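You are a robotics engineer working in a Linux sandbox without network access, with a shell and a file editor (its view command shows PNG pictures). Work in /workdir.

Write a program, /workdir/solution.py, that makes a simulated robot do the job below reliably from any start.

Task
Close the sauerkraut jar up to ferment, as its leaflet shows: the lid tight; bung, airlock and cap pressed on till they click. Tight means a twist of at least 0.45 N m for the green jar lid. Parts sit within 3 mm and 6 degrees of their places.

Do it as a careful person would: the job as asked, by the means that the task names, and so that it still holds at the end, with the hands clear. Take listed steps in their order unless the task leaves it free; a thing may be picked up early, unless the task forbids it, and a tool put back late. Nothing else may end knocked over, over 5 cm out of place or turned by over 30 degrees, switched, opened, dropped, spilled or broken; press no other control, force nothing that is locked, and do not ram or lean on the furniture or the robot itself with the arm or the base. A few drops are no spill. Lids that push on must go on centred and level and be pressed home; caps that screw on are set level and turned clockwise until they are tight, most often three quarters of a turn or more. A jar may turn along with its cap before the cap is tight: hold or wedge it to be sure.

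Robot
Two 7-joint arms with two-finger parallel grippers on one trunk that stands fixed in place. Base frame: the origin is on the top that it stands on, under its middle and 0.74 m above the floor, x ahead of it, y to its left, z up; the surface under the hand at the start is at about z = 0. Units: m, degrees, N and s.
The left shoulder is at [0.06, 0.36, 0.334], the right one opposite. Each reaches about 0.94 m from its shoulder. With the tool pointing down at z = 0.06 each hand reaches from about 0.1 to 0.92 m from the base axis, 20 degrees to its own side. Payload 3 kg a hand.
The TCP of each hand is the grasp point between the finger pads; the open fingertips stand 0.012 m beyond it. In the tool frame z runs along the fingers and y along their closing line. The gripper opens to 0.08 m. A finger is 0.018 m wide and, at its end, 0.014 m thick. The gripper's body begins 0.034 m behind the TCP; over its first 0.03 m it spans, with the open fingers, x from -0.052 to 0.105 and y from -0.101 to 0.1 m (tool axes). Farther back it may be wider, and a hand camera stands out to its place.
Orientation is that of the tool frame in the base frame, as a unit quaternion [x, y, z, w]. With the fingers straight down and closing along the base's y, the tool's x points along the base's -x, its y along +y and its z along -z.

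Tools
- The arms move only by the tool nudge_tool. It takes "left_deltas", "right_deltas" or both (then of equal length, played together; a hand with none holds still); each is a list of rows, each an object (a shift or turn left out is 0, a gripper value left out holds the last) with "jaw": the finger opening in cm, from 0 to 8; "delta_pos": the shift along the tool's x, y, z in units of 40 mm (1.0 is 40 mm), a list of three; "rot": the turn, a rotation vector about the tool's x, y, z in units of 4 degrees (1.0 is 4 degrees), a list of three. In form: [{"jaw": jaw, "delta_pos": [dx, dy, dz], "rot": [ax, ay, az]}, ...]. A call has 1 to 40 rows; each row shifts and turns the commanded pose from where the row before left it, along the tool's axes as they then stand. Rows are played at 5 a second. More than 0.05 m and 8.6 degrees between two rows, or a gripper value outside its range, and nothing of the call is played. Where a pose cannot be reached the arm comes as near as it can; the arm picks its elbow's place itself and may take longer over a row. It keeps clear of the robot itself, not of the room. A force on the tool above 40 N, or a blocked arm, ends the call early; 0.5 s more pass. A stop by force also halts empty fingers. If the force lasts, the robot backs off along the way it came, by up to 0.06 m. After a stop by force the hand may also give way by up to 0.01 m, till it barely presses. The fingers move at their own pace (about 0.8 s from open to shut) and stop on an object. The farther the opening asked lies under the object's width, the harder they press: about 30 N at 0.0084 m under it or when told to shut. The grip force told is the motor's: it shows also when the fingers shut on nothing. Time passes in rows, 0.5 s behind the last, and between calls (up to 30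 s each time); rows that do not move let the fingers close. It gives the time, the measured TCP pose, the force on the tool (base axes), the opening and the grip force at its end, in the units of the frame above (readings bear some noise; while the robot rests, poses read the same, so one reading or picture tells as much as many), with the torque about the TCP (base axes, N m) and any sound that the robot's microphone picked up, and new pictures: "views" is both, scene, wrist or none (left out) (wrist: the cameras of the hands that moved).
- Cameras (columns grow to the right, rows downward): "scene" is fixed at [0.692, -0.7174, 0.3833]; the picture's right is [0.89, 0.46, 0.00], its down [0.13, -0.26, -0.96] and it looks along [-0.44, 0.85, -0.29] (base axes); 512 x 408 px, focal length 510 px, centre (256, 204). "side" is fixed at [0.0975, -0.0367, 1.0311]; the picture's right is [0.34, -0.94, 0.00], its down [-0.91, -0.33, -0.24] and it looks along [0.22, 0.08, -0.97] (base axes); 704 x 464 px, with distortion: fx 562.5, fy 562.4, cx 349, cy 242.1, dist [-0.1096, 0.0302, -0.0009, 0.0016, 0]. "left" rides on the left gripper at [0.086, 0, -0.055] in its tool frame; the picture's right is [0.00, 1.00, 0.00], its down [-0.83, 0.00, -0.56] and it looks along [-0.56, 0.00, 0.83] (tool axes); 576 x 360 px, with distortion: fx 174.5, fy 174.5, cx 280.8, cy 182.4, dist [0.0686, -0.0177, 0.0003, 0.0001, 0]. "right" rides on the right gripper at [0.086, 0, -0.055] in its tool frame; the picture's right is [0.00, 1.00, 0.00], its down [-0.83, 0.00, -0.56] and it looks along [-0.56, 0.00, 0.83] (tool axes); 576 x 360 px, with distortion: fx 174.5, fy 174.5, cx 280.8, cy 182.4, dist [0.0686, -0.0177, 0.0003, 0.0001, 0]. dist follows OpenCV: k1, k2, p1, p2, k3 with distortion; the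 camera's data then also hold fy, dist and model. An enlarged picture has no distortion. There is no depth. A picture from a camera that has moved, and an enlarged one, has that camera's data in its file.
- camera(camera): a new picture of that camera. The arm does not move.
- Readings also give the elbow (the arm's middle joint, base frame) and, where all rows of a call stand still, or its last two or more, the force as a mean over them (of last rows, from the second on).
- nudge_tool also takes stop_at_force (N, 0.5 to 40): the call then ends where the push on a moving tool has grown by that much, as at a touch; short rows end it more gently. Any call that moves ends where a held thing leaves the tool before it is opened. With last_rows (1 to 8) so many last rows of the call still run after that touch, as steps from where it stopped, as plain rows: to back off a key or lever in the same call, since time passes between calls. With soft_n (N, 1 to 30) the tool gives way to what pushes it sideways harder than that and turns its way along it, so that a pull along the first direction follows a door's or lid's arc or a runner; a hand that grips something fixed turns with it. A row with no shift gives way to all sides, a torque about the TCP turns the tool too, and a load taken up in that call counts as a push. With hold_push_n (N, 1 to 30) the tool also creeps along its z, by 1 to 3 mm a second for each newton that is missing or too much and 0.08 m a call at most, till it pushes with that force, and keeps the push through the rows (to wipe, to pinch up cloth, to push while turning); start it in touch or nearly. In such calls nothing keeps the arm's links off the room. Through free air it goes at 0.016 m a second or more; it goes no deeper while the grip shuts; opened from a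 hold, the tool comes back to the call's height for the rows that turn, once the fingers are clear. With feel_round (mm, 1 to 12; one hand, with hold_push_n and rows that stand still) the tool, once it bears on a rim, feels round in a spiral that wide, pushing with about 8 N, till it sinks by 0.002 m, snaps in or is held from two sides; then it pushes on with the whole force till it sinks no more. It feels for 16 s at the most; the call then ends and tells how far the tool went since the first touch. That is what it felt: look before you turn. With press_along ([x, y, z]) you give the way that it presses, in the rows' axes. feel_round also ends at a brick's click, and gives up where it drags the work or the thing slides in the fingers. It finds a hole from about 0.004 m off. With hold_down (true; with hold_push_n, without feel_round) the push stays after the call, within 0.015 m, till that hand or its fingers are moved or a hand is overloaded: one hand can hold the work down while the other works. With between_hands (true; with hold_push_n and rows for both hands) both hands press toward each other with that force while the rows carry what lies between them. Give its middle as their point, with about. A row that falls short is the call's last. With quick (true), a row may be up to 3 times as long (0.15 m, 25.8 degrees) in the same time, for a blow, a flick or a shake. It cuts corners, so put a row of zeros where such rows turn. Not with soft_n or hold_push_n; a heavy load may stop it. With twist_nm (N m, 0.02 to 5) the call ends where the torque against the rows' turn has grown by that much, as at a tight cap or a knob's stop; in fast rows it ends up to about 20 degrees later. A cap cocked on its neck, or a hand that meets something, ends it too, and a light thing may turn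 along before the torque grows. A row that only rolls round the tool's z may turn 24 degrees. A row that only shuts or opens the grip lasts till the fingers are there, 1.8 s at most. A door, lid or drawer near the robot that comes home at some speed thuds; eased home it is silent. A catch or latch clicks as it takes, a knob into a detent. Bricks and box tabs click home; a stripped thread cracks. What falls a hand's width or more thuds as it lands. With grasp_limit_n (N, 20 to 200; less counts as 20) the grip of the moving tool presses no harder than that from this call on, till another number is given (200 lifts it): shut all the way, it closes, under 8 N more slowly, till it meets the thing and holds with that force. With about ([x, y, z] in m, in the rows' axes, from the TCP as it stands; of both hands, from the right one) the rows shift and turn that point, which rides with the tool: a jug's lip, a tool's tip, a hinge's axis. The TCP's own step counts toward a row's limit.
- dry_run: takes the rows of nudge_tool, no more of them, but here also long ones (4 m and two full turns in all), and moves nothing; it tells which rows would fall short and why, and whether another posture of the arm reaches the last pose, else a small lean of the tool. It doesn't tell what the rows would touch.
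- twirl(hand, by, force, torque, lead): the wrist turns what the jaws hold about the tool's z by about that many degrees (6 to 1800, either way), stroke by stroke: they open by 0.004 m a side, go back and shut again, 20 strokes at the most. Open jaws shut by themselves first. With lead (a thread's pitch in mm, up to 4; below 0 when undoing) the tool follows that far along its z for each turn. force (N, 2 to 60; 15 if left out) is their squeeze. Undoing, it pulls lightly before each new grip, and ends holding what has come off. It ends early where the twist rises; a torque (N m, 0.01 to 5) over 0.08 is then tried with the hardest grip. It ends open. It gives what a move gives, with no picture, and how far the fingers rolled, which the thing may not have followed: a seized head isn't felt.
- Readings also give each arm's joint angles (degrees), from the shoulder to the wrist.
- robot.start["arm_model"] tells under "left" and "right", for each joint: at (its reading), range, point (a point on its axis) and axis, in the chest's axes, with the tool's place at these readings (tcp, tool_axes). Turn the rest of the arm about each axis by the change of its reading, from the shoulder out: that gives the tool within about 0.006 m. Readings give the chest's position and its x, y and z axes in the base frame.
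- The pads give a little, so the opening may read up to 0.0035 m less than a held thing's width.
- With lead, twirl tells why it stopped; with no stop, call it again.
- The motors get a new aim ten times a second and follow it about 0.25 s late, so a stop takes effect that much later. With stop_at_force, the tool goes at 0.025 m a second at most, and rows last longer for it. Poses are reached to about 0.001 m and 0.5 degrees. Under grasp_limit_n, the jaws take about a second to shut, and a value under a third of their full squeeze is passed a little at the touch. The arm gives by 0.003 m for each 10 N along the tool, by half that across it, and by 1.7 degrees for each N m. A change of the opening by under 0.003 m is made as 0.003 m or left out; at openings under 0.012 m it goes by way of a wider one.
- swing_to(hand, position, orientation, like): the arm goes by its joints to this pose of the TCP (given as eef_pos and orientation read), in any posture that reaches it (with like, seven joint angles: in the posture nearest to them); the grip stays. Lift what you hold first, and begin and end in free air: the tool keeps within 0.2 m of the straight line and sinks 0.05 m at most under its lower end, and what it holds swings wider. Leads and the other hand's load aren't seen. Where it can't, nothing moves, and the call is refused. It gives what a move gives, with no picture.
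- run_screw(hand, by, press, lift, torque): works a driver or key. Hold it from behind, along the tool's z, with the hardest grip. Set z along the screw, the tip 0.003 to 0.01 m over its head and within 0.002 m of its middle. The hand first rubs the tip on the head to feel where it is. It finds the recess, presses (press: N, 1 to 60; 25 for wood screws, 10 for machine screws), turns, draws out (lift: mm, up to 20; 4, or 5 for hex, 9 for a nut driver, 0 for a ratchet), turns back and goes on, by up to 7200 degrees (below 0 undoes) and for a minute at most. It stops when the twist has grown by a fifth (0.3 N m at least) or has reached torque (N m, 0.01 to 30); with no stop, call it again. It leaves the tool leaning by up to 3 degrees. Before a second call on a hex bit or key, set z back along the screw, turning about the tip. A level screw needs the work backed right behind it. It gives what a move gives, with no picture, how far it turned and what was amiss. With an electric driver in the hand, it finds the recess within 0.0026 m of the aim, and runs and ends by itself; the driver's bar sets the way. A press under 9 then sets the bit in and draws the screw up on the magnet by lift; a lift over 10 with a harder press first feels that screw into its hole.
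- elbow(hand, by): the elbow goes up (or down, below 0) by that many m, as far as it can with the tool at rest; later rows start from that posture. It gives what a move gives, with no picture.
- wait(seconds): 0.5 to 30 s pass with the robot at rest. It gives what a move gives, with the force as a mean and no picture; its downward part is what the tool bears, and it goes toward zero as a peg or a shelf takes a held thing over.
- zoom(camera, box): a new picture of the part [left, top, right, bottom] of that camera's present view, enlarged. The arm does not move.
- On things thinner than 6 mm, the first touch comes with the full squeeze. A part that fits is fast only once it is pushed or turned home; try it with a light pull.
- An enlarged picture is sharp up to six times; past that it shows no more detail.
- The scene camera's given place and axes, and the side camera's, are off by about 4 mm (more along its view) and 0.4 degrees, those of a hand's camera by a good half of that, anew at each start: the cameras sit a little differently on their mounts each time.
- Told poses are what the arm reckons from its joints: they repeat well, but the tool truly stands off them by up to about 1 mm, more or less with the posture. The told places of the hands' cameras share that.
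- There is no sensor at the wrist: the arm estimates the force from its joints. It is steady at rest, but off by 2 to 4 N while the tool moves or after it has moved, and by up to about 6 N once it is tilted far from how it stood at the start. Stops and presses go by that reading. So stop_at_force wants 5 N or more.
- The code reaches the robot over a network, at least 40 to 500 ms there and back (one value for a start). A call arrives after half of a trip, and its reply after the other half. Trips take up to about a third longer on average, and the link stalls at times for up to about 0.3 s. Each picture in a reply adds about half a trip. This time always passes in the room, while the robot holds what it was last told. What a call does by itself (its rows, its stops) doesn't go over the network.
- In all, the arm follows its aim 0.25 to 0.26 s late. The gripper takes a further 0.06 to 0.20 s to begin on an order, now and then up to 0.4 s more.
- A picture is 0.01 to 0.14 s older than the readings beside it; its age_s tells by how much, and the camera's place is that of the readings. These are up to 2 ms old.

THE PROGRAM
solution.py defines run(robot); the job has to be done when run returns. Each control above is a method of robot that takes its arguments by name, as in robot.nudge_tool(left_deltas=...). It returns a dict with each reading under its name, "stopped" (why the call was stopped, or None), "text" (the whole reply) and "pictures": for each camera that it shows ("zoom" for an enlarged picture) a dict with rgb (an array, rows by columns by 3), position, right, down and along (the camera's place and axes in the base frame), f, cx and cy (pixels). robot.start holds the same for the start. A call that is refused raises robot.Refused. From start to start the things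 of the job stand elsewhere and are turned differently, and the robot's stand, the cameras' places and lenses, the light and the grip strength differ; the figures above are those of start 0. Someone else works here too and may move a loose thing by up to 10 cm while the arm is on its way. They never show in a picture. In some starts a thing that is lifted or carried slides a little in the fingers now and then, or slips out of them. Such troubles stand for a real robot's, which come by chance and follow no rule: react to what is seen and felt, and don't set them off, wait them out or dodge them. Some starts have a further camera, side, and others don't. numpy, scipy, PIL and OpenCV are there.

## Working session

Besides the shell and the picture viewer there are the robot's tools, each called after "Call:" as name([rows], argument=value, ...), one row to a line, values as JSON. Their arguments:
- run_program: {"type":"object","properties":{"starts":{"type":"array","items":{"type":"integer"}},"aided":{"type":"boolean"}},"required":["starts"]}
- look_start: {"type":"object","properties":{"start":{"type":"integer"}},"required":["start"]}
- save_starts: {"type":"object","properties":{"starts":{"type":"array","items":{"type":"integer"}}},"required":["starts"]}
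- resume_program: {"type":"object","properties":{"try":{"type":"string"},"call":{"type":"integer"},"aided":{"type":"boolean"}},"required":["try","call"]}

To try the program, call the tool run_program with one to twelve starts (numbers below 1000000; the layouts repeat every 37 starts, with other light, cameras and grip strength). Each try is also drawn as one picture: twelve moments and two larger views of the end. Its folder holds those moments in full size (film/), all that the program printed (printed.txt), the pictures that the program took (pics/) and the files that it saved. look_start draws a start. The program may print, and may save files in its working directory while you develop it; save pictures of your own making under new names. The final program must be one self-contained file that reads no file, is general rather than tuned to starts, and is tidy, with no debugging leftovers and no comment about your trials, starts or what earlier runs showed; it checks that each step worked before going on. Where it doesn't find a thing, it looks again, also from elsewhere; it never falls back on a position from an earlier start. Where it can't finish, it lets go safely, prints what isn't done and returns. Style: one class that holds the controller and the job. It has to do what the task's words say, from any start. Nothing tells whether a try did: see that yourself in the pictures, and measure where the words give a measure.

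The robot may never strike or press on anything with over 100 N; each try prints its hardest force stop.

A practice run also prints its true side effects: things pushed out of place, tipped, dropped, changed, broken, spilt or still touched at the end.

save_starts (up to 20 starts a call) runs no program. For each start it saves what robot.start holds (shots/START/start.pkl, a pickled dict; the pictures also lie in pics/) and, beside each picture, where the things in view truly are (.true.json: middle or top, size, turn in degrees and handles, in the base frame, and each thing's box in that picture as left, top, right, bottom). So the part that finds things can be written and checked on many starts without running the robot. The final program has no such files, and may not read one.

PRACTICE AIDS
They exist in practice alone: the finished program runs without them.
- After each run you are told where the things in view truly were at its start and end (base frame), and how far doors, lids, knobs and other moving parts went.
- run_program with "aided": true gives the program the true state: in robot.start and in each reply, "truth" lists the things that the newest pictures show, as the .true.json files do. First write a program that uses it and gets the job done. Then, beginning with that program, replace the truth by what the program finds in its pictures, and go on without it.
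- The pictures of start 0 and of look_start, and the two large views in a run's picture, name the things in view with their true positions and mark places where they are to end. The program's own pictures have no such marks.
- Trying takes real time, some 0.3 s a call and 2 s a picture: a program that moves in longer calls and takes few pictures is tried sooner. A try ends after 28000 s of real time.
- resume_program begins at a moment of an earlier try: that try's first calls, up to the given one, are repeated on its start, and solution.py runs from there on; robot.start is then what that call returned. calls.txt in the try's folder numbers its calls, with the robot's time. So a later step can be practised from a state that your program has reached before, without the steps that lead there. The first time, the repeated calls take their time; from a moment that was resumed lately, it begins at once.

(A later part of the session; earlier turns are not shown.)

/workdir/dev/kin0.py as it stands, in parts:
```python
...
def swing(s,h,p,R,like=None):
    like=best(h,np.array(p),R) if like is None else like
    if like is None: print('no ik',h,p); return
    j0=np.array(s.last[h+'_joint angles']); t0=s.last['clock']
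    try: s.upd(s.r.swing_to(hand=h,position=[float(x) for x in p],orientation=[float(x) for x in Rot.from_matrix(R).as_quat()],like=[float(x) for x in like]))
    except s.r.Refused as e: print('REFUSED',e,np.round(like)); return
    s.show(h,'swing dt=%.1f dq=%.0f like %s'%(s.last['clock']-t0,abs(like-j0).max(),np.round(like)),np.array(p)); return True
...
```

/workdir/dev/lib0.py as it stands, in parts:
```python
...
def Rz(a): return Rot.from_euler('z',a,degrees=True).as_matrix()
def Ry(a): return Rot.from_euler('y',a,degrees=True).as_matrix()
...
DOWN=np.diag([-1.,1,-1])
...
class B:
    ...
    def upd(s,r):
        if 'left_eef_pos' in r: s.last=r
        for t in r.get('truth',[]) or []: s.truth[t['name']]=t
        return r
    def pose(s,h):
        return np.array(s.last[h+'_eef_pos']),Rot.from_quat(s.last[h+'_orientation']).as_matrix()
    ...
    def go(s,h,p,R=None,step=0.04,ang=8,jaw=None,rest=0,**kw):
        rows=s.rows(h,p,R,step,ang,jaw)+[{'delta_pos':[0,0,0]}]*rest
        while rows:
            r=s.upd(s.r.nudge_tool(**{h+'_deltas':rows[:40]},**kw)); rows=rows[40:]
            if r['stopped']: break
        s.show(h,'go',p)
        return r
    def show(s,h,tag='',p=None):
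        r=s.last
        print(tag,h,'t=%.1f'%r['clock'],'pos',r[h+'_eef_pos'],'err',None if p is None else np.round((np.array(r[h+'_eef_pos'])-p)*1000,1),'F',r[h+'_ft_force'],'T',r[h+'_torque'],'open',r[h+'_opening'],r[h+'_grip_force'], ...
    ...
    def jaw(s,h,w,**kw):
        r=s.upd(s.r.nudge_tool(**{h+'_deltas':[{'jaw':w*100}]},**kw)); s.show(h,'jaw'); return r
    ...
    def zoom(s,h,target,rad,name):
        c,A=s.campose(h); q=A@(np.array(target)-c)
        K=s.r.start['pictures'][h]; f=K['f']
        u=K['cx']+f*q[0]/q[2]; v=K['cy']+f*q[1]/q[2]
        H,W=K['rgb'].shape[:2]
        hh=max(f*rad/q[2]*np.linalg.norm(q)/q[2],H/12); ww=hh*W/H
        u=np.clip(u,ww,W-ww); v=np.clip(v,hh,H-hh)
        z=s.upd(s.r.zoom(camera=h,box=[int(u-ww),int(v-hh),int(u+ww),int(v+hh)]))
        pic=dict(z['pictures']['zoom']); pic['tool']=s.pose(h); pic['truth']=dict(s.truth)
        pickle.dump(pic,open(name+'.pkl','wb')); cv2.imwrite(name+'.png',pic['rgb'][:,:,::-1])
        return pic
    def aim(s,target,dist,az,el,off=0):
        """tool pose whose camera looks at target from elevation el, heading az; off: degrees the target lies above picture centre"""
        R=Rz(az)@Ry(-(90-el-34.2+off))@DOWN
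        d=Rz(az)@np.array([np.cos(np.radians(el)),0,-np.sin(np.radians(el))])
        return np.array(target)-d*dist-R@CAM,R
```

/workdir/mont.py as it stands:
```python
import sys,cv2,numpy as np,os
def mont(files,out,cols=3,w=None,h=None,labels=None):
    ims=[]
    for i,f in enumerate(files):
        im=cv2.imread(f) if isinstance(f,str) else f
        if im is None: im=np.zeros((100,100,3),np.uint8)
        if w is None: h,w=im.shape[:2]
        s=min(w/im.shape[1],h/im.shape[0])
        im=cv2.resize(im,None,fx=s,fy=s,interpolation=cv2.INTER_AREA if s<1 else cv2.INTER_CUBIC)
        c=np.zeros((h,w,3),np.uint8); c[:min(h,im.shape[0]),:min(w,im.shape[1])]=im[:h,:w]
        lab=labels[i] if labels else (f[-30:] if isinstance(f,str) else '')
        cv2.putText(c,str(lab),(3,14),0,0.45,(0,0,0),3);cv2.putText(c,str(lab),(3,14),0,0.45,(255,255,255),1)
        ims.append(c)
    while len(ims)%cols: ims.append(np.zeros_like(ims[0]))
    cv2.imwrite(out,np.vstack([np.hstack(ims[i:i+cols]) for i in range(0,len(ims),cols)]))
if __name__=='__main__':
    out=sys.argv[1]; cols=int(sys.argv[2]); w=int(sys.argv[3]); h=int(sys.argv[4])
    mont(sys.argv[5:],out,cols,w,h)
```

View /workdir/m.png

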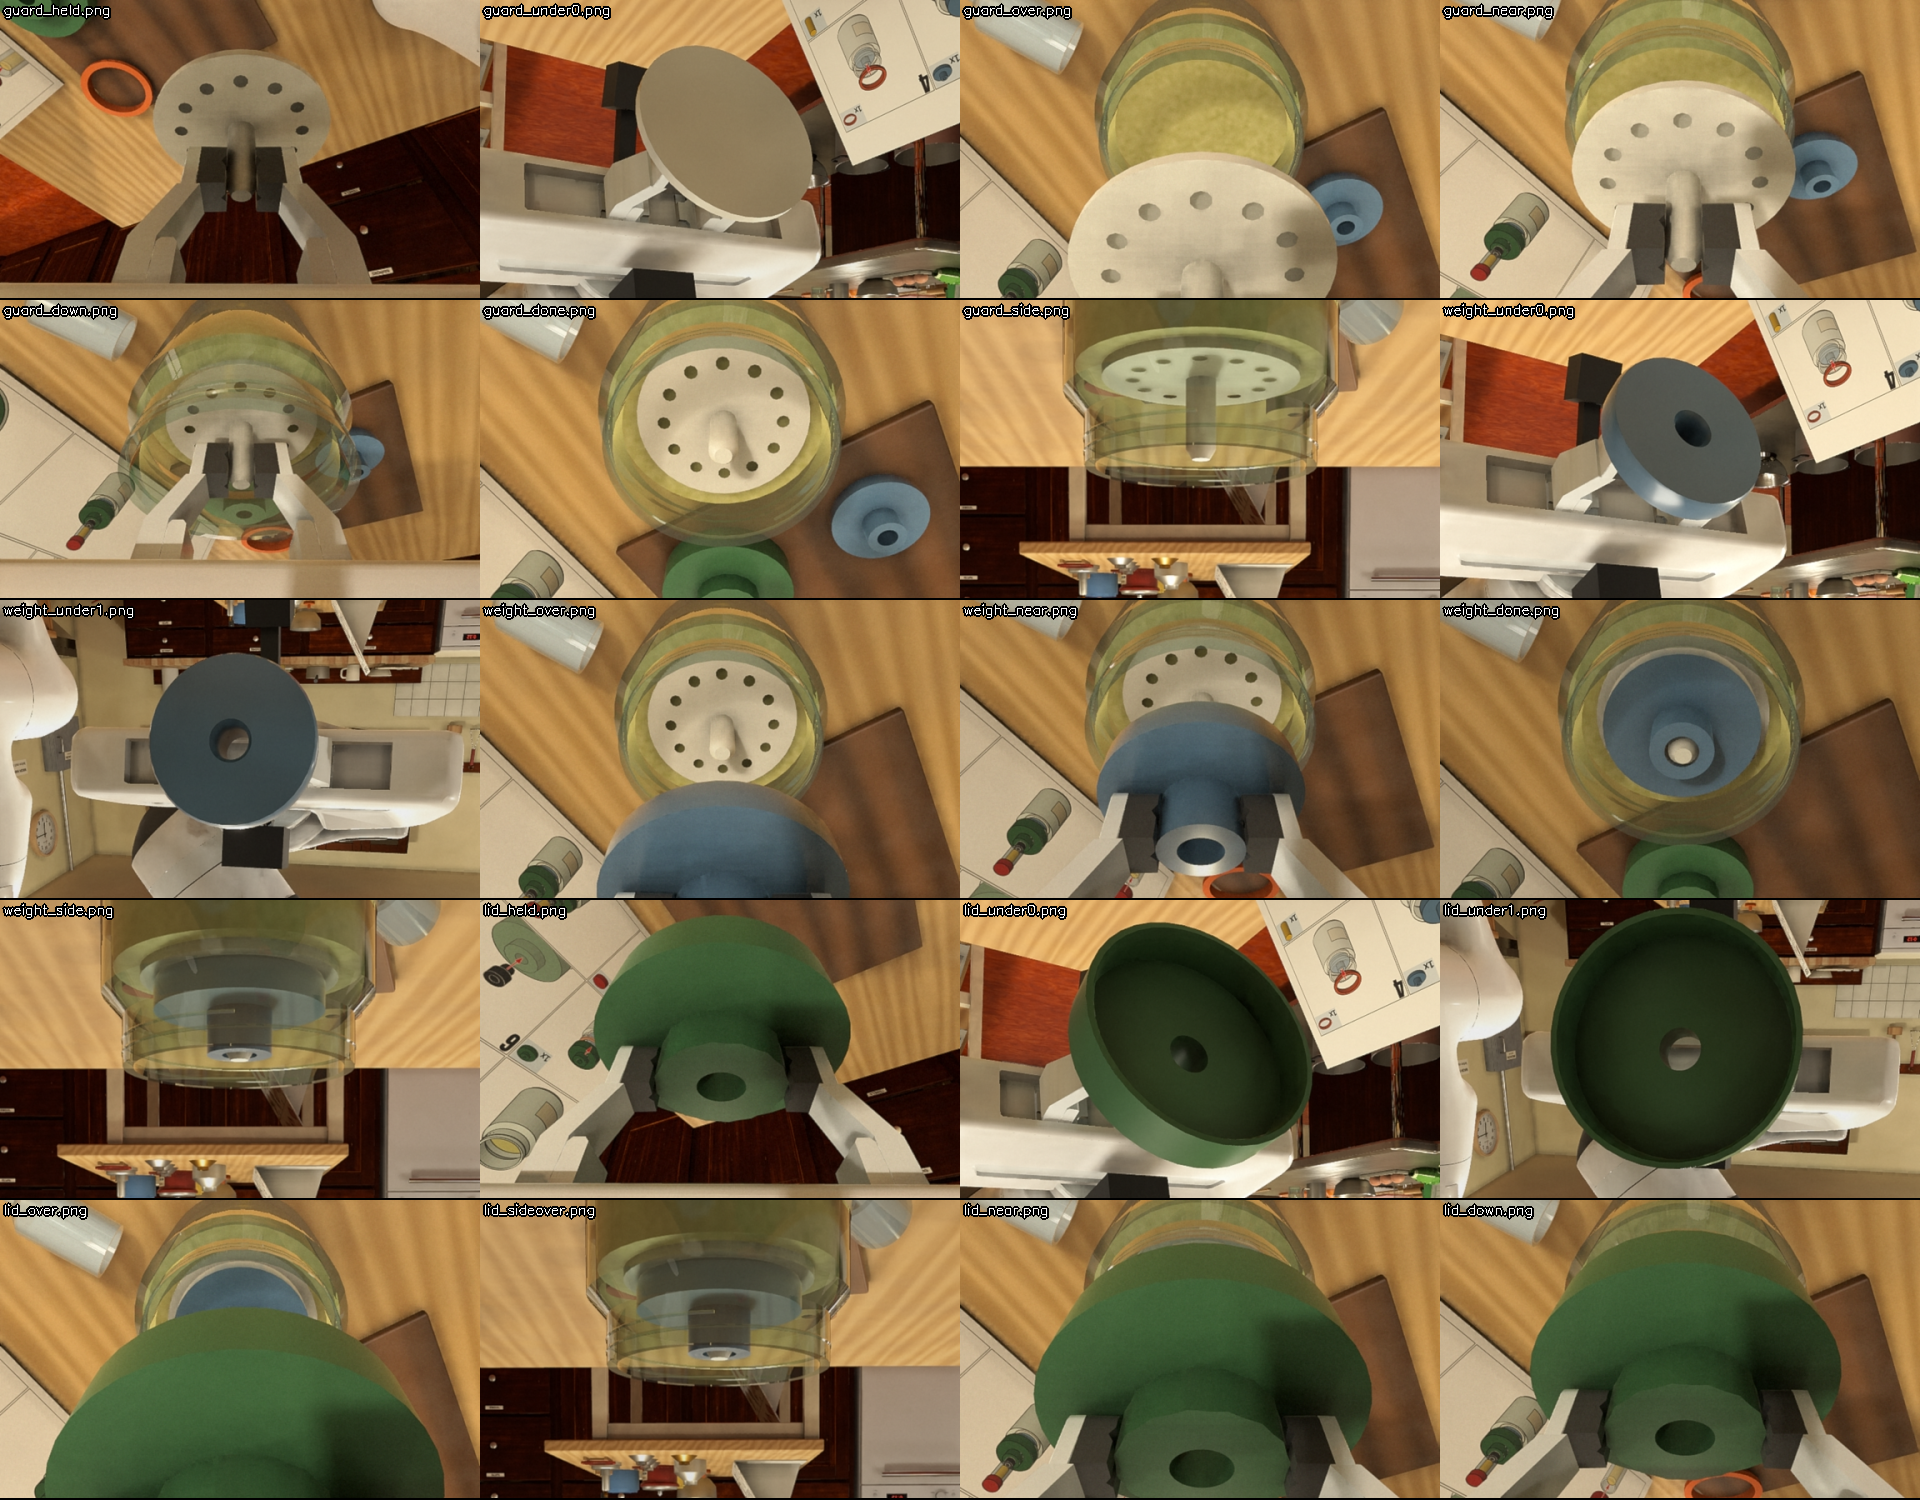

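```bash
cd /workdir; sed -n 46,56p runs/006_start15/calls.txt | tr '\n' ';'; cat > dev/e4.py <<'E'
def run(robot):
    b=B(robot)
    b.upd(robot.camera(camera='side')); b.upd(robot.camera(camera='scene'))
    T=lambda n:np.array(b.truth[n]['centre'])
    def tr(*ns):
        b.upd(robot.camera(camera='side'))
        for n in ns: print('   TRUTH',{k:v for k,v in b.truth[n].items() if k not in('box','size')})
    h='right'
    jar=T('sauerkraut jar')*[1,1,0]
    def snap(h,pt,rad,name,other=None):
        z=b.zoom(h,pt,rad,name)
        if other: z['other']=b.pose(other); pickle.dump(z,open(name+'.pkl','wb'))
    Rg=Rz(20)@DOWN
    for n,off,gz,w,zpl in [('jar seal',-0.041,0.0155,0.03,0.108),('green jar lid',0,0.036,0.075,0.10)]:
        k=n.split()[-1]
        c=T(n); z0=b.truth[n]['foot_top_z'][0]; o=Rg[:,1]*off*(-1)
        g=np.array([c[0],c[1],z0+gz])+o
        b.swing(h,g*[1,1,0]+[0,0,0.2],Rg)
        b.go(h,g+[0,0,0.07],Rg,jaw=w); snap(h,c,0.06,k+'_pre')
        b.go(h,g,Rg,stop_at_force=10)
        b.jaw(h,0)
        b.go(h,g+[0,0,0.2],Rg); p,R=b.pose(h); snap(h,p-o+[0,0,-0.015],0.06,k+'_held')
        if k=='seal':
            Rs=Rz(90)@Ry(-75)@DOWN
            b.swing(h,[0.42,0.02,0.36],Rs)
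            p,R=b.pose(h); cc=p+R[:,1]*off+R[:,2]*(gz-0.012)
            for i,(az,el) in enumerate([(-60,20),(-100,-5)]):
                if b.swing('left',*b.aim(cc,0.24,az,el,off=15)): snap('left',cc,0.06,k+'_under%d'%i,h)
            b.swing('left',*b.aim(jar+[0,0,0.11],0.38,-90,12,off=15))
        b.swing(h,jar+o+[0,0,0.19+gz],Rg); snap(h,jar+[0,0,0.11],0.07,k+'_over')
        b.go(h,jar+o+[0,0,0.125+gz],Rg,step=0.02); snap(h,jar+[0,0,0.12],0.06,k+'_near'); snap('left',jar+[0,0,0.11],0.05,k+'_sidenear')
        b.go(h,jar+o+[0,0,zpl+gz-0.01],Rg,step=0.002,stop_at_force=6)
        snap(h,jar+[0,0,0.11],0.06,k+'_down'); tr(n)
        if k!='lid':
            b.jaw(h,0.022); p,R=b.pose(h); b.go(h,p+[0,0,0.1],Rg); snap(h,jar+[0,0,0.11],0.06,k+'_done'); snap('left',jar+[0,0,0.11],0.05,k+'_side'); tr(n)
    for i in range(8):
        r=b.upd(robot.nudge_tool(right_deltas=[{'rot':[0,0,1.0]}]*5,hold_push_n=10,twist_nm=0.8)); b.show(h,'turn'); tr('green jar lid','sauerkraut jar')
        if r['stopped']: break
E
cat dev/lib0.py dev/kin0.py dev/e4.py > solution.py
```

```text
46 86.8 s zoom;47 87.2 s camera;48 88.8 s nudge_tool;49 90.2 s nudge_tool;50 90.5 s zoom;51 91.0 s zoom;52 91.5 s camera;53 96.0 s swing_to;54 99.4 s swing_to;55 100.8 s nudge_tool;56 101.1 s zoom;
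```

Call:
resume_program(try="006_start15", call=52, aided=true)

```text
start 15: the program crashed; ended at 95 s after 4 calls; force stops 1, the hardest at 52 N; side effects: none; picture: runs/007_start15/film.png
truly, at the start (base frame, m): sauerkraut jar middle [0.347, 0.014, 0.059], turned 92.0 degrees; cabbage guard middle [0.255, 0.278, 0.027], turned 151.0 degrees; stoneware weight middle [0.305, 0.163, 0.024], turned -90.0 degrees; jar seal middle [0.46, 0.302, 0.015], turned 85.0 degrees; airlock bell middle [0.306, -0.098, 0.018], turned -109.0 degrees; green jar lid middle [0.43, 0.165, 0.028], turned -90.0 degrees; rubber bung middle [0.375, -0.195, 0.022], turned 24.0 degrees; airlock body middle [0.427, -0.078, 0.018], turned -151.0 degrees; airlock cap middle [0.291, -0.218, 0.016], turned -12.0 degrees; fermenting jar leaflet middle [0.625, 0.052, 0.133], turned -90.0 degrees; airlock board middle [0.363, -0.213, 0.017], turned -77.0 degrees; jar parts board middle [0.37, 0.225, 0.005], turned -90.0 degrees
truly, at the end (base frame, m): sauerkraut jar middle [0.347, 0.014, 0.059], turned 92.0 degrees; cabbage guard middle [0.348, 0.015, 0.097], turned 151.0 degrees; stoneware weight middle [0.348, 0.015, 0.098], turned -90.0 degrees; jar seal middle [0.46, 0.302, 0.015], turned 85.0 degrees; airlock bell middle [0.306, -0.098, 0.018], turned -109.0 degrees; green jar lid middle [0.43, 0.165, 0.028], turned -90.0 degrees; rubber bung middle [0.375, -0.195, 0.022], turned 24.0 degrees; airlock body middle [0.427, -0.078, 0.018], turned -151.0 degrees; airlock cap middle [0.291, -0.218, 0.016], turned -12.0 degrees; jar parts board middle [0.37, 0.225, 0.005], turned -90.0 degrees; fermenting jar leaflet middle [0.625, 0.052, 0.133],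 turned -90.0 degrees
REFUSED it found no way there; nothing moved [58. 63.  8. 39. -7. 79. 43.]
go right t=95.2 pos [0.4093, 0.2255, 0.1368] err [ -36.7 -115.    42.3] F [0.2, 0.5, -0.1] T [-0.09, -0.1, 0.07] open 0.0296 0.1 q [40.2, 37.2, 21.3, 98.3, -16.8, 44.7, 33.7] stop stopped in row 8 (left hand): the force on the tool passed its limit at 52 N (the readings are from after the stop) (hand on the other arm); the commanded pose is now the measured one ['right hand out of reach, approached as far as the arm can: row 7 (row 7: the arm would meet the other arm; short by 0.005 m and 1.0 degrees)', 'stops so far: 1, the hardest at 52 N', 'stopped in row 8 (left hand): the force on the tool passed its limit at 52 N (the readings are from after the stop) (hand on the other arm); the commanded pose is now the measured one']
Traceback (most recent call last):
  File "solution.py", line 142, in run
    b.go(h,g+[0,0,0.07],Rg,jaw=w); snap(h,c,0.06,k+'_pre')
                                   ~~~~^^^^^^^^^^^^^^^^^^^
  File "solution.py", line 134, in snap
    z=b.zoom(h,pt,rad,name)
  File "solution.py", line 51, in zoom
    K=s.r.start['pictures'][h]; f=K['f']
      ~~~~~~~~~~~~~~~~~~~~~^^^
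KeyError: 'right'
```

```bash
cd /workdir; cat > pl.sh <<'E'
sed -e 's/ q \[[^]]*\]//' -e 's/like \[[^]]*\]//' -e 's/the commanded pose now lies.*//' $1/printed.txt | grep -v "^swing.*stop None \[\]" | cut -c1-${2:-260}
E
sh pl.sh runs/007* | head -20
```

```text
REFUSED it found no way there; nothing moved [58. 63.  8. 39. -7. 79. 43.]
go right t=95.2 pos [0.4093, 0.2255, 0.1368] err [ -36.7 -115.    42.3] F [0.2, 0.5, -0.1] T [-0.09, -0.1, 0.07] open 0.0296 0.1 stop stopped in row 8 (left hand): the force on the tool passed its limit at 52 N (the readings are from after the stop) (hand on t
Traceback (most recent call last):
  File "solution.py", line 142, in run
    b.go(h,g+[0,0,0.07],Rg,jaw=w); snap(h,c,0.06,k+'_pre')
                                   ~~~~^^^^^^^^^^^^^^^^^^^
  File "solution.py", line 134, in snap
    z=b.zoom(h,pt,rad,name)
  File "solution.py", line 51, in zoom
    K=s.r.start['pictures'][h]; f=K['f']
      ~~~~~~~~~~~~~~~~~~~~~^^^
KeyError: 'right'
```

```bash
cd /workdir; sed -i "s/K=s.r.start\['pictures'\]\[h\]; f=K\['f'\]/K={'f':174.5,'cx':280.8,'cy':182.4}; f=K['f']/; s/H,W=K\['rgb'\].shape\[:2\]/H,W=360,576/" dev/lib0.py
sed -i "s/    Rg=Rz(20)@DOWN/    Rg=Rz(20)@DOWN; b.swing('left',[0.3,0.7,0.4],Rz(50)@DOWN)/" dev/e4.py
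cat dev/lib0.py dev/kin0.py dev/e4.py > solution.py
```

```text
(no output)
```

Call:
resume_program(try="006_start15", call=52, aided=true)

```text
start 15: the program crashed; ended at 125 s after 18 calls; force stops 0; side effects: kraut seal is still touched; picture: runs/008_start15/film.png
truly, at the start (base frame, m): sauerkraut jar middle [0.347, 0.014, 0.059], turned 92.0 degrees; cabbage guard middle [0.255, 0.278, 0.027], turned 151.0 degrees; stoneware weight middle [0.305, 0.163, 0.024], turned -90.0 degrees; jar seal middle [0.46, 0.302, 0.015], turned 85.0 degrees; airlock bell middle [0.306, -0.098, 0.018], turned -109.0 degrees; green jar lid middle [0.43, 0.165, 0.028], turned -90.0 degrees; rubber bung middle [0.375, -0.195, 0.022], turned 24.0 degrees; airlock body middle [0.427, -0.078, 0.018], turned -151.0 degrees; airlock cap middle [0.291, -0.218, 0.016], turned -12.0 degrees; fermenting jar leaflet middle [0.625, 0.052, 0.133], turned -90.0 degrees; airlock board middle [0.363, -0.213, 0.017], turned -77.0 degrees; jar parts board middle [0.37, 0.225, 0.005], turned -90.0 degrees
truly, at the end (base frame, m): sauerkraut jar middle [0.347, 0.014, 0.059], turned 92.0 degrees; cabbage guard middle [0.348, 0.015, 0.097], turned 151.0 degrees; stoneware weight middle [0.348, 0.015, 0.098], turned -90.0 degrees; jar seal middle [0.461, 0.029, 0.358], turned 173.0 degrees; airlock bell middle [0.306, -0.098, 0.018], turned -109.0 degrees; green jar lid middle [0.43, 0.165, 0.028], turned -90.0 degrees; rubber bung middle [0.375, -0.195, 0.022], turned 24.0 degrees; airlock body middle [0.427, -0.078, 0.018], turned -151.0 degrees; airlock cap middle [0.291, -0.218, 0.016], turned -12.0 degrees; jar parts board middle [0.37, 0.225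, 0.005], turned -90.0 degrees; fermenting jar leaflet middle [0.625, 0.052, 0.133], turned -90.0 degrees; airlock board middle [0.363, -0.213, 0.017], turned -77.0 degrees
.3  0.2 -0.5] F [0.5, 0.9, -0.8] T [-0.15, -0.03, 0.0] open 0.0296 0.1 q [58.8, 83.1, 7.9, 28.0, -8.4, 69.1, 42.8] stop None []
jaw right t=108.1 pos [0.4464, 0.3407, 0.024] err None F [0.7, 1.1, -0.7] T [-0.17, -0.03, 0.01] open 0.0085 38.1 q [58.8, 83.0, 7.9, 28.1, -8.4, 69.1, 42.8] stop None []
go right t=110.2 pos [0.4451, 0.3404, 0.224] err [-0.9 -0.1 -0.5] F [0.0, 0.0, -1.7] T [0.1, -0.08, 0.07] open 0.0085 38.2 q [58.2, 63.6, 8.5, 34.4, -7.6, 82.3, 43.0] stop None []
swing dt=6.3 dq=172 like [   4.  -15.   27.  145.  104.   61. -129.] right t=116.5 pos [0.4197, 0.0197, 0.3603] err [-0.3 -0.3  0.3] F [3.6, 0.3, 1.7] T [-0.32, 0.22, 0.3] open 0.0082 37.9 q [7.7, -14.7, 24.5, 144.8, 103.8, 60.4, -129.3] stop None []
swing dt=2.5 dq=68 like [ 23. -50.   5. 156.  50.  38. -63.] left t=119.0 pos [0.3966, 0.1339, 0.4729] err [ 0.2 -0.4 -0.6] F [2.9, 0.8, 0.4] T [-0.02, 0.4, -0.11] open 0.0799 0.0 q [23.8, -49.9, 4.4, 156.1, 49.3, 37.6, -62.3] stop None []
swing dt=3.0 dq=65 like [ -15.  -10.   11.  134.   72.   94. -127.] left t=122.0 pos [0.4895, 0.185, 0.4084] err [ 0.2 -0.1 -0.1] F [1.6, -0.2, -1.1] T [-0.08, 0.04, -0.3] open 0.0799 0.0 q [-14.8, -9.6, 10.9, 133.9, 72.0, 94.2, -127.2] stop None []
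swing dt=2.5 dq=33 like [ -17.  -24.   -1.  167.   57.   75. -143.] left t=124.5 pos [0.3471, 0.2944, 0.234] err [ 0.1  0.3 -0.1] F [1.6, -1.3, -0.4] T [0.19, 0.14, -0.26] open 0.0799 0.0 q [-15.1, -23.9, -2.8, 166.6, 56.9, 74.6, -143.0] stop None []
REFUSED it found no way there; nothing moved [ 42.   2.  15. 137.  -1.  41.  37.]
Traceback (most recent call last):
  File "solution.py", line 153, in run
    b.swing(h,jar+o+[0,0,0.19+gz],Rg); snap(h,jar+[0,0,0.11],0.07,k+'_over')
                                       ~~~~^^^^^^^^^^^^^^^^^^^^^^^^^^^^^^^^^
  File "solution.py", line 134, in snap
    z=b.zoom(h,pt,rad,name)
  File "solution.py", line 56, in zoom
    z=s.upd(s.r.zoom(camera=h,box=[int(u-ww),int(v-hh),int(u+ww),int(v+hh)]))
            ~~~~~~~~^^^^^^^^^^^^^^^^^^^^^^^^^^^^^^^^^^^^^^^^^^^^^^^^^^^^^^^^
Refused: -216654 is not a number from 0 to 576
```

```bash
cd /workdir; sh pl.sh runs/008* | head -22
```

```text
go right t=102.4 pos [0.4461, 0.341, 0.0949] err [0.1 0.5 0.4] F [-0.1, -1.2, -1.2] T [0.1, -0.03, 0.13] open 0.0296 0.0 stop None []
go right t=106.7 pos [0.4463, 0.3407, 0.024] err [ 0.3  0.2 -0.5] F [0.5, 0.9, -0.8] T [-0.15, -0.03, 0.0] open 0.0296 0.1 stop None []
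jaw right t=108.1 pos [0.4464, 0.3407, 0.024] err None F [0.7, 1.1, -0.7] T [-0.17, -0.03, 0.01] open 0.0085 38.1 stop None []
go right t=110.2 pos [0.4451, 0.3404, 0.224] err [-0.9 -0.1 -0.5] F [0.0, 0.0, -1.7] T [0.1, -0.08, 0.07] open 0.0085 38.2 stop None []
REFUSED it found no way there; nothing moved [ 42.   2.  15. 137.  -1.  41.  37.]
Traceback (most recent call last):
  File "solution.py", line 153, in run
    b.swing(h,jar+o+[0,0,0.19+gz],Rg); snap(h,jar+[0,0,0.11],0.07,k+'_over')
                                       ~~~~^^^^^^^^^^^^^^^^^^^^^^^^^^^^^^^^^
  File "solution.py", line 134, in snap
    z=b.zoom(h,pt,rad,name)
  File "solution.py", line 56, in zoom
    z=s.upd(s.r.zoom(camera=h,box=[int(u-ww),int(v-hh),int(u+ww),int(v+hh)]))
            ~~~~~~~~^^^^^^^^^^^^^^^^^^^^^^^^^^^^^^^^^^^^^^^^^^^^^^^^^^^^^^^^
```

```bash
cd /workdir; tail -5 runs/008_start15/calls.txt; python3 - <<'E'
s=open('dev/e4.py').read()
s=s.replace("    Rg=Rz(20)@DOWN; b.swing('left',[0.3,0.7,0.4],Rz(50)@DOWN)","    Rg=Rz(20)@DOWN; b.swing('left',[0.3,0.7,0.4],Rz(50)@DOWN)")
a=s.index("        b.swing(h,g*[1,1,0]"); e=s.index("        b.swing(h,jar+o+[0,0,0.19+gz],Rg)")
s=s[:a]+"""        if k=='lid':
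            b.swing(h,g*[1,1,0]+[0,0,0.2],Rg)
            b.go(h,g+[0,0,0.07],Rg,jaw=w); snap(h,c,0.06,k+'_pre')
            b.go(h,g,Rg,stop_at_force=10)
            b.jaw(h,0)
            b.go(h,g+[0,0,0.2],Rg)
"""+s[e:]
s=s.replace("; snap('left',jar+[0,0,0.11],0.05,k+'_sidenear')","").replace("; snap('left',jar+[0,0,0.11],0.05,k+'_side')","")
open('dev/e4.py','w').write(s)
E
cat dev/lib0.py dev/kin0.py dev/e4.py > solution.py
```

```text
64 119.0 s swing_to
65 119.4 s zoom
66 122.0 s swing_to
67 122.4 s zoom
68 124.5 s swing_to
```

Call:
resume_program(try="008_start15", call=62, aided=true)

```text
start 15: the program ran to its end; ended at 163 s after 43 calls; force stops 0; side effects: kraut lid is still touched; picture: runs/009_start15/film.png
truly, at the start (base frame, m): sauerkraut jar middle [0.347, 0.014, 0.059], turned 92.0 degrees; cabbage guard middle [0.255, 0.278, 0.027], turned 151.0 degrees; stoneware weight middle [0.305, 0.163, 0.024], turned -90.0 degrees; jar seal middle [0.46, 0.302, 0.015], turned 85.0 degrees; airlock bell middle [0.306, -0.098, 0.018], turned -109.0 degrees; green jar lid middle [0.43, 0.165, 0.028], turned -90.0 degrees; rubber bung middle [0.375, -0.195, 0.022], turned 24.0 degrees; airlock body middle [0.427, -0.078, 0.018], turned -151.0 degrees; airlock cap middle [0.291, -0.218, 0.016], turned -12.0 degrees; fermenting jar leaflet middle [0.625, 0.052, 0.133], turned -90.0 degrees; airlock board middle [0.363, -0.213, 0.017], turned -77.0 degrees; jar parts board middle [0.37, 0.225, 0.005], turned -90.0 degrees
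truly, at the end (base frame, m): sauerkraut jar middle [0.347, 0.015, 0.059], turned 91.0 degrees; cabbage guard middle [0.348, 0.017, 0.097], turned 150.0 degrees; stoneware weight middle [0.348, 0.016, 0.098], turned -91.0 degrees; airlock bell middle [0.306, -0.098, 0.018], turned -109.0 degrees; green jar lid middle [0.347, 0.015, 0.129], turned 143.0 degrees; rubber bung middle [0.375, -0.195, 0.022], turned 24.0 degrees; airlock body middle [0.427, -0.078, 0.018], turned -151.0 degrees; airlock cap middle [0.291, -0.218, 0.016], turned -12.0 degrees; jar parts board middle [0.37, 0.225, 0.005], turned -90.0 degrees; airlock board middle [0.363, -0.213, 0.017], turned -77.0 degrees; fermenting jar leaflet middle [0.625, 0.052, 0.133], turned -90.0 degrees
: 'sauerkraut jar', 'centre': [0.347, 0.015, 0.059], 'yaw': 92.0, 'tilt': 0, 'foot_top_z': [0.0, 0.118]}
turn right t=154.1 pos [0.3479, 0.0146, 0.1469] err None F [-1.1, -3.2, 7.1] T [-0.14, -0.06, 0.12] open 0.0462 36.6 q [39.9, 6.1, 12.4, 142.8, -2.9, 31.3, 114.8] stop None []
   TRUTH {'name': 'green jar lid', 'centre': [0.347, 0.015, 0.13], 'yaw': -168.0, 'tilt': 0, 'foot_top_z': [0.111, 0.148]}
   TRUTH {'name': 'sauerkraut jar', 'centre': [0.347, 0.015, 0.059], 'yaw': 92.0, 'tilt': 0, 'foot_top_z': [0.0, 0.118]}
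turn right t=156.3 pos [0.3474, 0.0146, 0.1466] err None F [-1.3, -4.1, 8.9] T [0.04, 0.11, 0.14] open 0.0462 37.1 q [109.9, 11.0, -55.6, 142.5, 17.3, 32.3, 120.1] stop None []
   TRUTH {'name': 'green jar lid', 'centre': [0.347, 0.015, 0.13], 'yaw': 172.0, 'tilt': 0, 'foot_top_z': [0.111, 0.148]}
   TRUTH {'name': 'sauerkraut jar', 'centre': [0.347, 0.015, 0.059], 'yaw': 92.0, 'tilt': 0, 'foot_top_z': [0.0, 0.118]}
turn right t=158.6 pos [0.3474, 0.0146, 0.1462] err None F [-2.7, -2.2, 10.0] T [-0.05, -0.02, 0.19] open 0.0462 36.1 q [131.8, 29.7, -76.2, 139.9, 46.3, 42.1, 120.0] stop None []
   TRUTH {'name': 'green jar lid', 'centre': [0.347, 0.015, 0.129], 'yaw': 153.0, 'tilt': 0, 'foot_top_z': [0.111, 0.148]}
   TRUTH {'name': 'sauerkraut jar', 'centre': [0.347, 0.015, 0.059], 'yaw': 92.0, 'tilt': 0, 'foot_top_z': [0.0, 0.118]}
turn right t=160.5 pos [0.3475, 0.0151, 0.1461] err None F [-3.6, -1.3, 9.8] T [-0.26, -0.22, 0.06] open 0.0462 35.2 q [137.5, 55.5, -84.4, 137.1, 68.7, 61.9, 118.6] stop None ["right hand out of reach, approached as far as the arm can: row 3 (row 3: the arm would meet the robot's body; short by 0.0 m and 1.0 degrees)"]
   TRUTH {'name': 'green jar lid', 'centre': [0.347, 0.015, 0.129], 'yaw': 143.0, 'tilt': 0, 'foot_top_z': [0.111, 0.148]}
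   TRUTH {'name': 'sauerkraut jar', 'centre': [0.347, 0.015, 0.059], 'yaw': 91.0, 'tilt': 0, 'foot_top_z': [0.0, 0.118]}
turn right t=162.0 pos [0.3475, 0.0151, 0.1461] err None F [-0.4, -1.9, 6.8] T [0.06, 0.21, -0.01] open 0.0462 35.3 q [137.5, 55.5, -84.4, 137.1, 68.7, 61.9, 118.6] stop None ["right hand out of reach, approached as far as the arm can: row 1 (row 1: the arm would meet the robot's body; short by 0.0 m and 4.0 degrees)"]
   TRUTH {'name': 'green jar lid', 'centre': [0.347, 0.015, 0.129], 'yaw': 143.0, 'tilt': 0, 'foot_top_z': [0.111, 0.148]}
   TRUTH {'name': 'sauerkraut jar', 'centre': [0.347, 0.015, 0.059], 'yaw': 91.0, 'tilt': 0, 'foot_top_z': [0.0, 0.118]}
```

```bash
cd /workdir; sh pl.sh runs/009* | head -40
```

```text
go right t=118.6 pos [0.333, 0.0528, 0.14] err [ 0.   0.3 -0.5] F [1.8, 0.2, 0.8] T [-0.04, 0.2, 0.09] open 0.0082 38.0 stop None []
go right t=121.5 pos [0.333, 0.053, 0.1313] err [ 0.   0.5 17.8] F [0.9, -0.7, 0.5] T [-0.03, 0.13, 0.11] open 0.0082 37.8 stop stopped in row 8 (right hand): the force on the tool changed by as much as was asked; 
   TRUTH {'name': 'jar seal', 'centre': [0.347, 0.014, 0.123], 'yaw': 85.0, 'tilt': 0, 'foot_top_z': [0.116, 0.129]}
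jaw right t=123.6 pos [0.3329, 0.053, 0.1312] err None F [1.3, -0.6, -0.2] T [-0.02, 0.14, 0.11] open 0.0224 0.1 stop None []
go right t=125.0 pos [0.3326, 0.0518, 0.2316] err [-0.3 -1.2  0.4] F [-0.2, 0.0, -1.5] T [0.0, 0.06, -0.27] open 0.0224 0.1 stop None []
   TRUTH {'name': 'jar seal', 'centre': [0.347, 0.014, 0.123], 'yaw': 85.0, 'tilt': 0, 'foot_top_z': [0.116, 0.129]}
go right t=129.3 pos [0.4304, 0.1655, 0.1154] err [0.4 0.5 0.4] F [-0.6, 1.3, 0.3] T [-0.05, -0.08, 0.05] open 0.0748 0.1 stop None []
go right t=133.4 pos [0.4295, 0.1652, 0.0441] err [-0.5  0.2 -0.9] F [0.4, 0.6, -1.5] T [-0.05, 0.06, 0.12] open 0.0748 0.1 stop None []
jaw right t=135.3 pos [0.4299, 0.1651, 0.0443] err None F [0.5, -0.3, 0.6] T [-0.05, 0.11, 0.08] open 0.0466 37.3 stop None []
go right t=137.3 pos [0.4298, 0.1653, 0.2456] err [-0.2  0.3  0.6] F [0.4, 0.0, -2.0] T [0.08, 0.06, -0.02] open 0.0466 38.0 stop None []
go right t=141.5 pos [0.347, 0.0145, 0.1609] err [ 0.   0.5 -0.1] F [0.3, 1.3, -1.8] T [-0.18, -0.04, 0.11] open 0.0466 37.8 stop None []
go right t=144.4 pos [0.3474, 0.0146, 0.1481] err [ 0.4  0.6 22.1] F [0.4, 0.3, 0.4] T [0.04, -0.03, 0.01] open 0.0466 37.5 stop stopped in row 8 (right hand): the force on the tool changed by as much as was asked; 
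   TRUTH {'name': 'green jar lid', 'centre': [0.347, 0.015, 0.131], 'yaw': -89.0, 'tilt': 0, 'foot_top_z': [0.113, 0.15]}
turn right t=147.2 pos [0.3476, 0.0147, 0.1477] err None F [-2.9, -4.2, 10.0] T [-0.08, 0.01, 0.2] open 0.0462 37.4 stop None []
   TRUTH {'name': 'green jar lid', 'centre': [0.347, 0.015, 0.131], 'yaw': -108.0, 'tilt': 0, 'foot_top_z': [0.112, 0.149]}
   TRUTH {'name': 'sauerkraut jar', 'centre': [0.347, 0.015, 0.059], 'yaw': 92.0, 'tilt': 0, 'foot_top_z': [0.0, 0.118]}
turn right t=149.5 pos [0.348, 0.0146, 0.1474] err None F [-0.6, -3.7, 9.1] T [-0.29, -0.07, 0.17] open 0.0462 37.3 stop None []
   TRUTH {'name': 'green jar lid', 'centre': [0.347, 0.015, 0.13], 'yaw': -128.0, 'tilt': 0, 'foot_top_z': [0.112, 0.149]}
   TRUTH {'name': 'sauerkraut jar', 'centre': [0.347, 0.015, 0.059], 'yaw': 92.0, 'tilt': 0, 'foot_top_z': [0.0, 0.118]}
turn right t=151.8 pos [0.348, 0.0146, 0.1472] err None F [-1.0, -4.1, 9.4] T [-0.11, 0.11, 0.17] open 0.0462 36.7 stop None []
   TRUTH {'name': 'green jar lid', 'centre': [0.347, 0.015, 0.13], 'yaw': -148.0, 'tilt': 0, 'foot_top_z': [0.112, 0.149]}
   TRUTH {'name': 'sauerkraut jar', 'centre': [0.347, 0.015, 0.059], 'yaw': 92.0, 'tilt': 0, 'foot_top_z': [0.0, 0.118]}
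turn right t=154.1 pos [0.3479, 0.0146, 0.1469] err None F [-1.1, -3.2, 7.1] T [-0.14, -0.06, 0.12] open 0.0462 36.6 stop None []
   TRUTH {'name': 'green jar lid', 'centre': [0.347, 0.015, 0.13], 'yaw': -168.0, 'tilt': 0, 'foot_top_z': [0.111, 0.148]}
   TRUTH {'name': 'sauerkraut jar', 'centre': [0.347, 0.015, 0.059], 'yaw': 92.0, 'tilt': 0, 'foot_top_z': [0.0, 0.118]}
turn right t=156.3 pos [0.3474, 0.0146, 0.1466] err None F [-1.3, -4.1, 8.9] T [0.04, 0.11, 0.14] open 0.0462 37.1 stop None []
   TRUTH {'name': 'green jar lid', 'centre': [0.347, 0.015, 0.13], 'yaw': 172.0, 'tilt': 0, 'foot_top_z': [0.111, 0.148]}
   TRUTH {'name': 'sauerkraut jar', 'centre': [0.347, 0.015, 0.059], 'yaw': 92.0, 'tilt': 0, 'foot_top_z': [0.0, 0.118]}
turn right t=158.6 pos [0.3474, 0.0146, 0.1462] err None F [-2.7, -2.2, 10.0] T [-0.05, -0.02, 0.19] open 0.0462 36.1 stop None []
   TRUTH {'name': 'green jar lid', 'centre': [0.347, 0.015, 0.129], 'yaw': 153.0, 'tilt': 0, 'foot_top_z': [0.111, 0.148]}
   TRUTH {'name': 'sauerkraut jar', 'centre': [0.347, 0.015, 0.059], 'yaw': 92.0, 'tilt': 0, 'foot_top_z': [0.0, 0.118]}
turn right t=160.5 pos [0.3475, 0.0151, 0.1461] err None F [-3.6, -1.3, 9.8] T [-0.26, -0.22, 0.06] open 0.0462 35.2 stop None ["right hand out of reach, approached as far as the arm can: row 3 (row 3: the arm would meet the robot's body; short by 0.0 m and 1.
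   TRUTH {'name': 'green jar lid', 'centre': [0.347, 0.015, 0.129], 'yaw': 143.0, 'tilt': 0, 'foot_top_z': [0.111, 0.148]}
   TRUTH {'name': 'sauerkraut jar', 'centre': [0.347, 0.015, 0.059], 'yaw': 91.0, 'tilt': 0, 'foot_top_z': [0.0, 0.118]}
turn right t=162.0 pos [0.3475, 0.0151, 0.1461] err None F [-0.4, -1.9, 6.8] T [0.06, 0.21, -0.01] open 0.0462 35.3 stop None ["right hand out of reach, approached as far as the arm can: row 1 (row 1: the arm would meet the robot's body; short by 0.0 m and 4.0
   TRUTH {'name': 'green jar lid', 'centre': [0.347, 0.015, 0.129], 'yaw': 143.0, 'tilt': 0, 'foot_top_z': [0.111, 0.148]}
   TRUTH {'name': 'sauerkraut jar', 'centre': [0.347, 0.015, 0.059], 'yaw': 91.0, 'tilt': 0, 'foot_top_z': [0.0, 0.118]}
```

```bash
cd /workdir/runs; python3 ../mont.py ../m.png 3 576 358 008_start15/seal_{held,under0,under1}.png 009_start15/seal_{near,down,done}.png; cat 009_start15/calls.txt | sed -n 78,95p | tr '\n' ';'
```

```text
78 129.3 s nudge_tool;79 129.6 s zoom;80 133.4 s nudge_tool;81 135.3 s nudge_tool;82 137.3 s nudge_tool;83 139.4 s swing_to;84 139.7 s zoom;85 141.5 s nudge_tool;86 141.8 s zoom;87 144.4 s nudge_tool;88 144.7 s zoom;89 145.2 s camera;90 147.2 s nudge_tool;91 147.5 s camera;92 149.5 s nudge_tool;93 149.8 s camera;94 151.8 s nudge_tool;95 152.1 s camera;
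```

View /workdir/m.png

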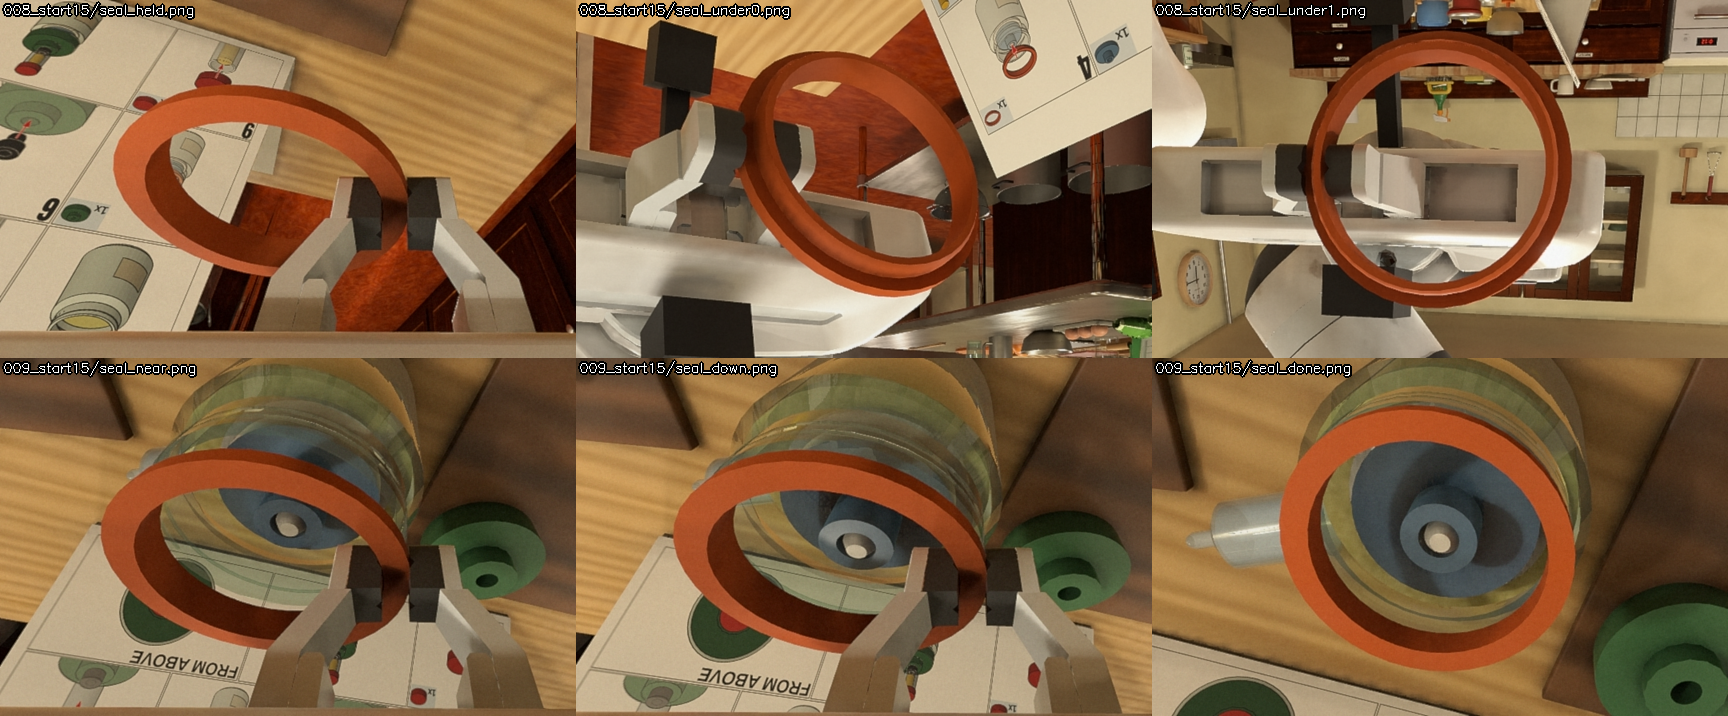

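```bash
cd /workdir; sed -n 62,78p runs/009_start15/calls.txt | tr '\n' ';'; cat > dev/e5.py <<'E'
def run(robot):
    b=B(robot)
    b.upd(robot.camera(camera='side')); b.upd(robot.camera(camera='scene'))
    T=lambda n:np.array(b.truth[n]['centre'])
    def tr(*ns):
        b.upd(robot.camera(camera='side'))
        for n in ns: print('   TRUTH',{k:v for k,v in b.truth[n].items() if k not in('box','size')})
    h='right'
    jar=T('sauerkraut jar')*[1,1,0]
    def snap(h,pt,rad,name,other=None):
        z=b.zoom(h,pt,rad,name)
    Rg=Rz(20)@DOWN
    b.swing('left',*b.aim(jar+[0,0,0.12],0.38,-90,5,off=15))
    snap('left',jar+[0,0,0.11],0.03,'side0')
    o=Rg[:,1]*0.041
    for i,s in enumerate((-1,1)):
        b.go(h,jar+s*o+[0,0,0.16],Rg,jaw=0)
        b.go(h,jar+s*o+[0,0,0.125],Rg,step=0.002,stop_at_force=12); tr('jar seal')
        b.go(h,jar+s*o+[0,0,0.16],Rg,jaw=0); snap('left',jar+[0,0,0.11],0.03,'side%d'%(i+1)); tr('jar seal')
    b.go(h,jar+[0,0,0.22],Rg)
    b.swing('left',[0.3,0.7,0.4],Rz(50)@DOWN)
    c=T('green jar lid'); g=np.array([c[0],c[1],0.009+0.036]); Rg=Rz(100)@DOWN
    b.swing(h,g*[1,1,0]+[0,0,0.2],Rg)
    b.go(h,g+[0,0,0.03],Rg,jaw=0.07); b.go(h,g,Rg,stop_at_force=10); b.jaw(h,0); b.go(h,g+[0,0,0.15],Rg)
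    Rg=Rz(150)@DOWN
    b.swing(h,jar+[0,0,0.19],Rg)
    b.go(h,jar+[0,0,0.16],Rg); b.go(h,jar+[0,0,0.13],Rg,step=0.002,stop_at_force=6); tr('green jar lid')
    for k in range(3):
        for i in range(7):
            r=b.upd(robot.nudge_tool(right_deltas=[{'rot':[0,0,1.5]}]*4+[{}]*2,hold_push_n=10,twist_nm=0.8)); b.show(h,'turn'); tr('green jar lid','sauerkraut jar')
            if r['stopped']: return
        b.jaw(h,0.065); p,R=b.pose(h); b.go(h,p,Rg); b.jaw(h,0)
E
cat dev/lib0.py dev/kin0.py dev/e5.py > solution.py
```

```text
62 110.5 s zoom;63 111.0 s camera;64 111.5 s camera;65 112.7 s swing_to;66 116.5 s swing_to;67 116.8 s zoom;68 118.6 s nudge_tool;69 118.9 s zoom;70 121.5 s nudge_tool;71 121.8 s zoom;72 122.2 s camera;73 123.6 s nudge_tool;74 125.0 s nudge_tool;75 125.3 s zoom;76 125.8 s camera;77 127.9 s swing_to;78 129.3 s nudge_tool;
```

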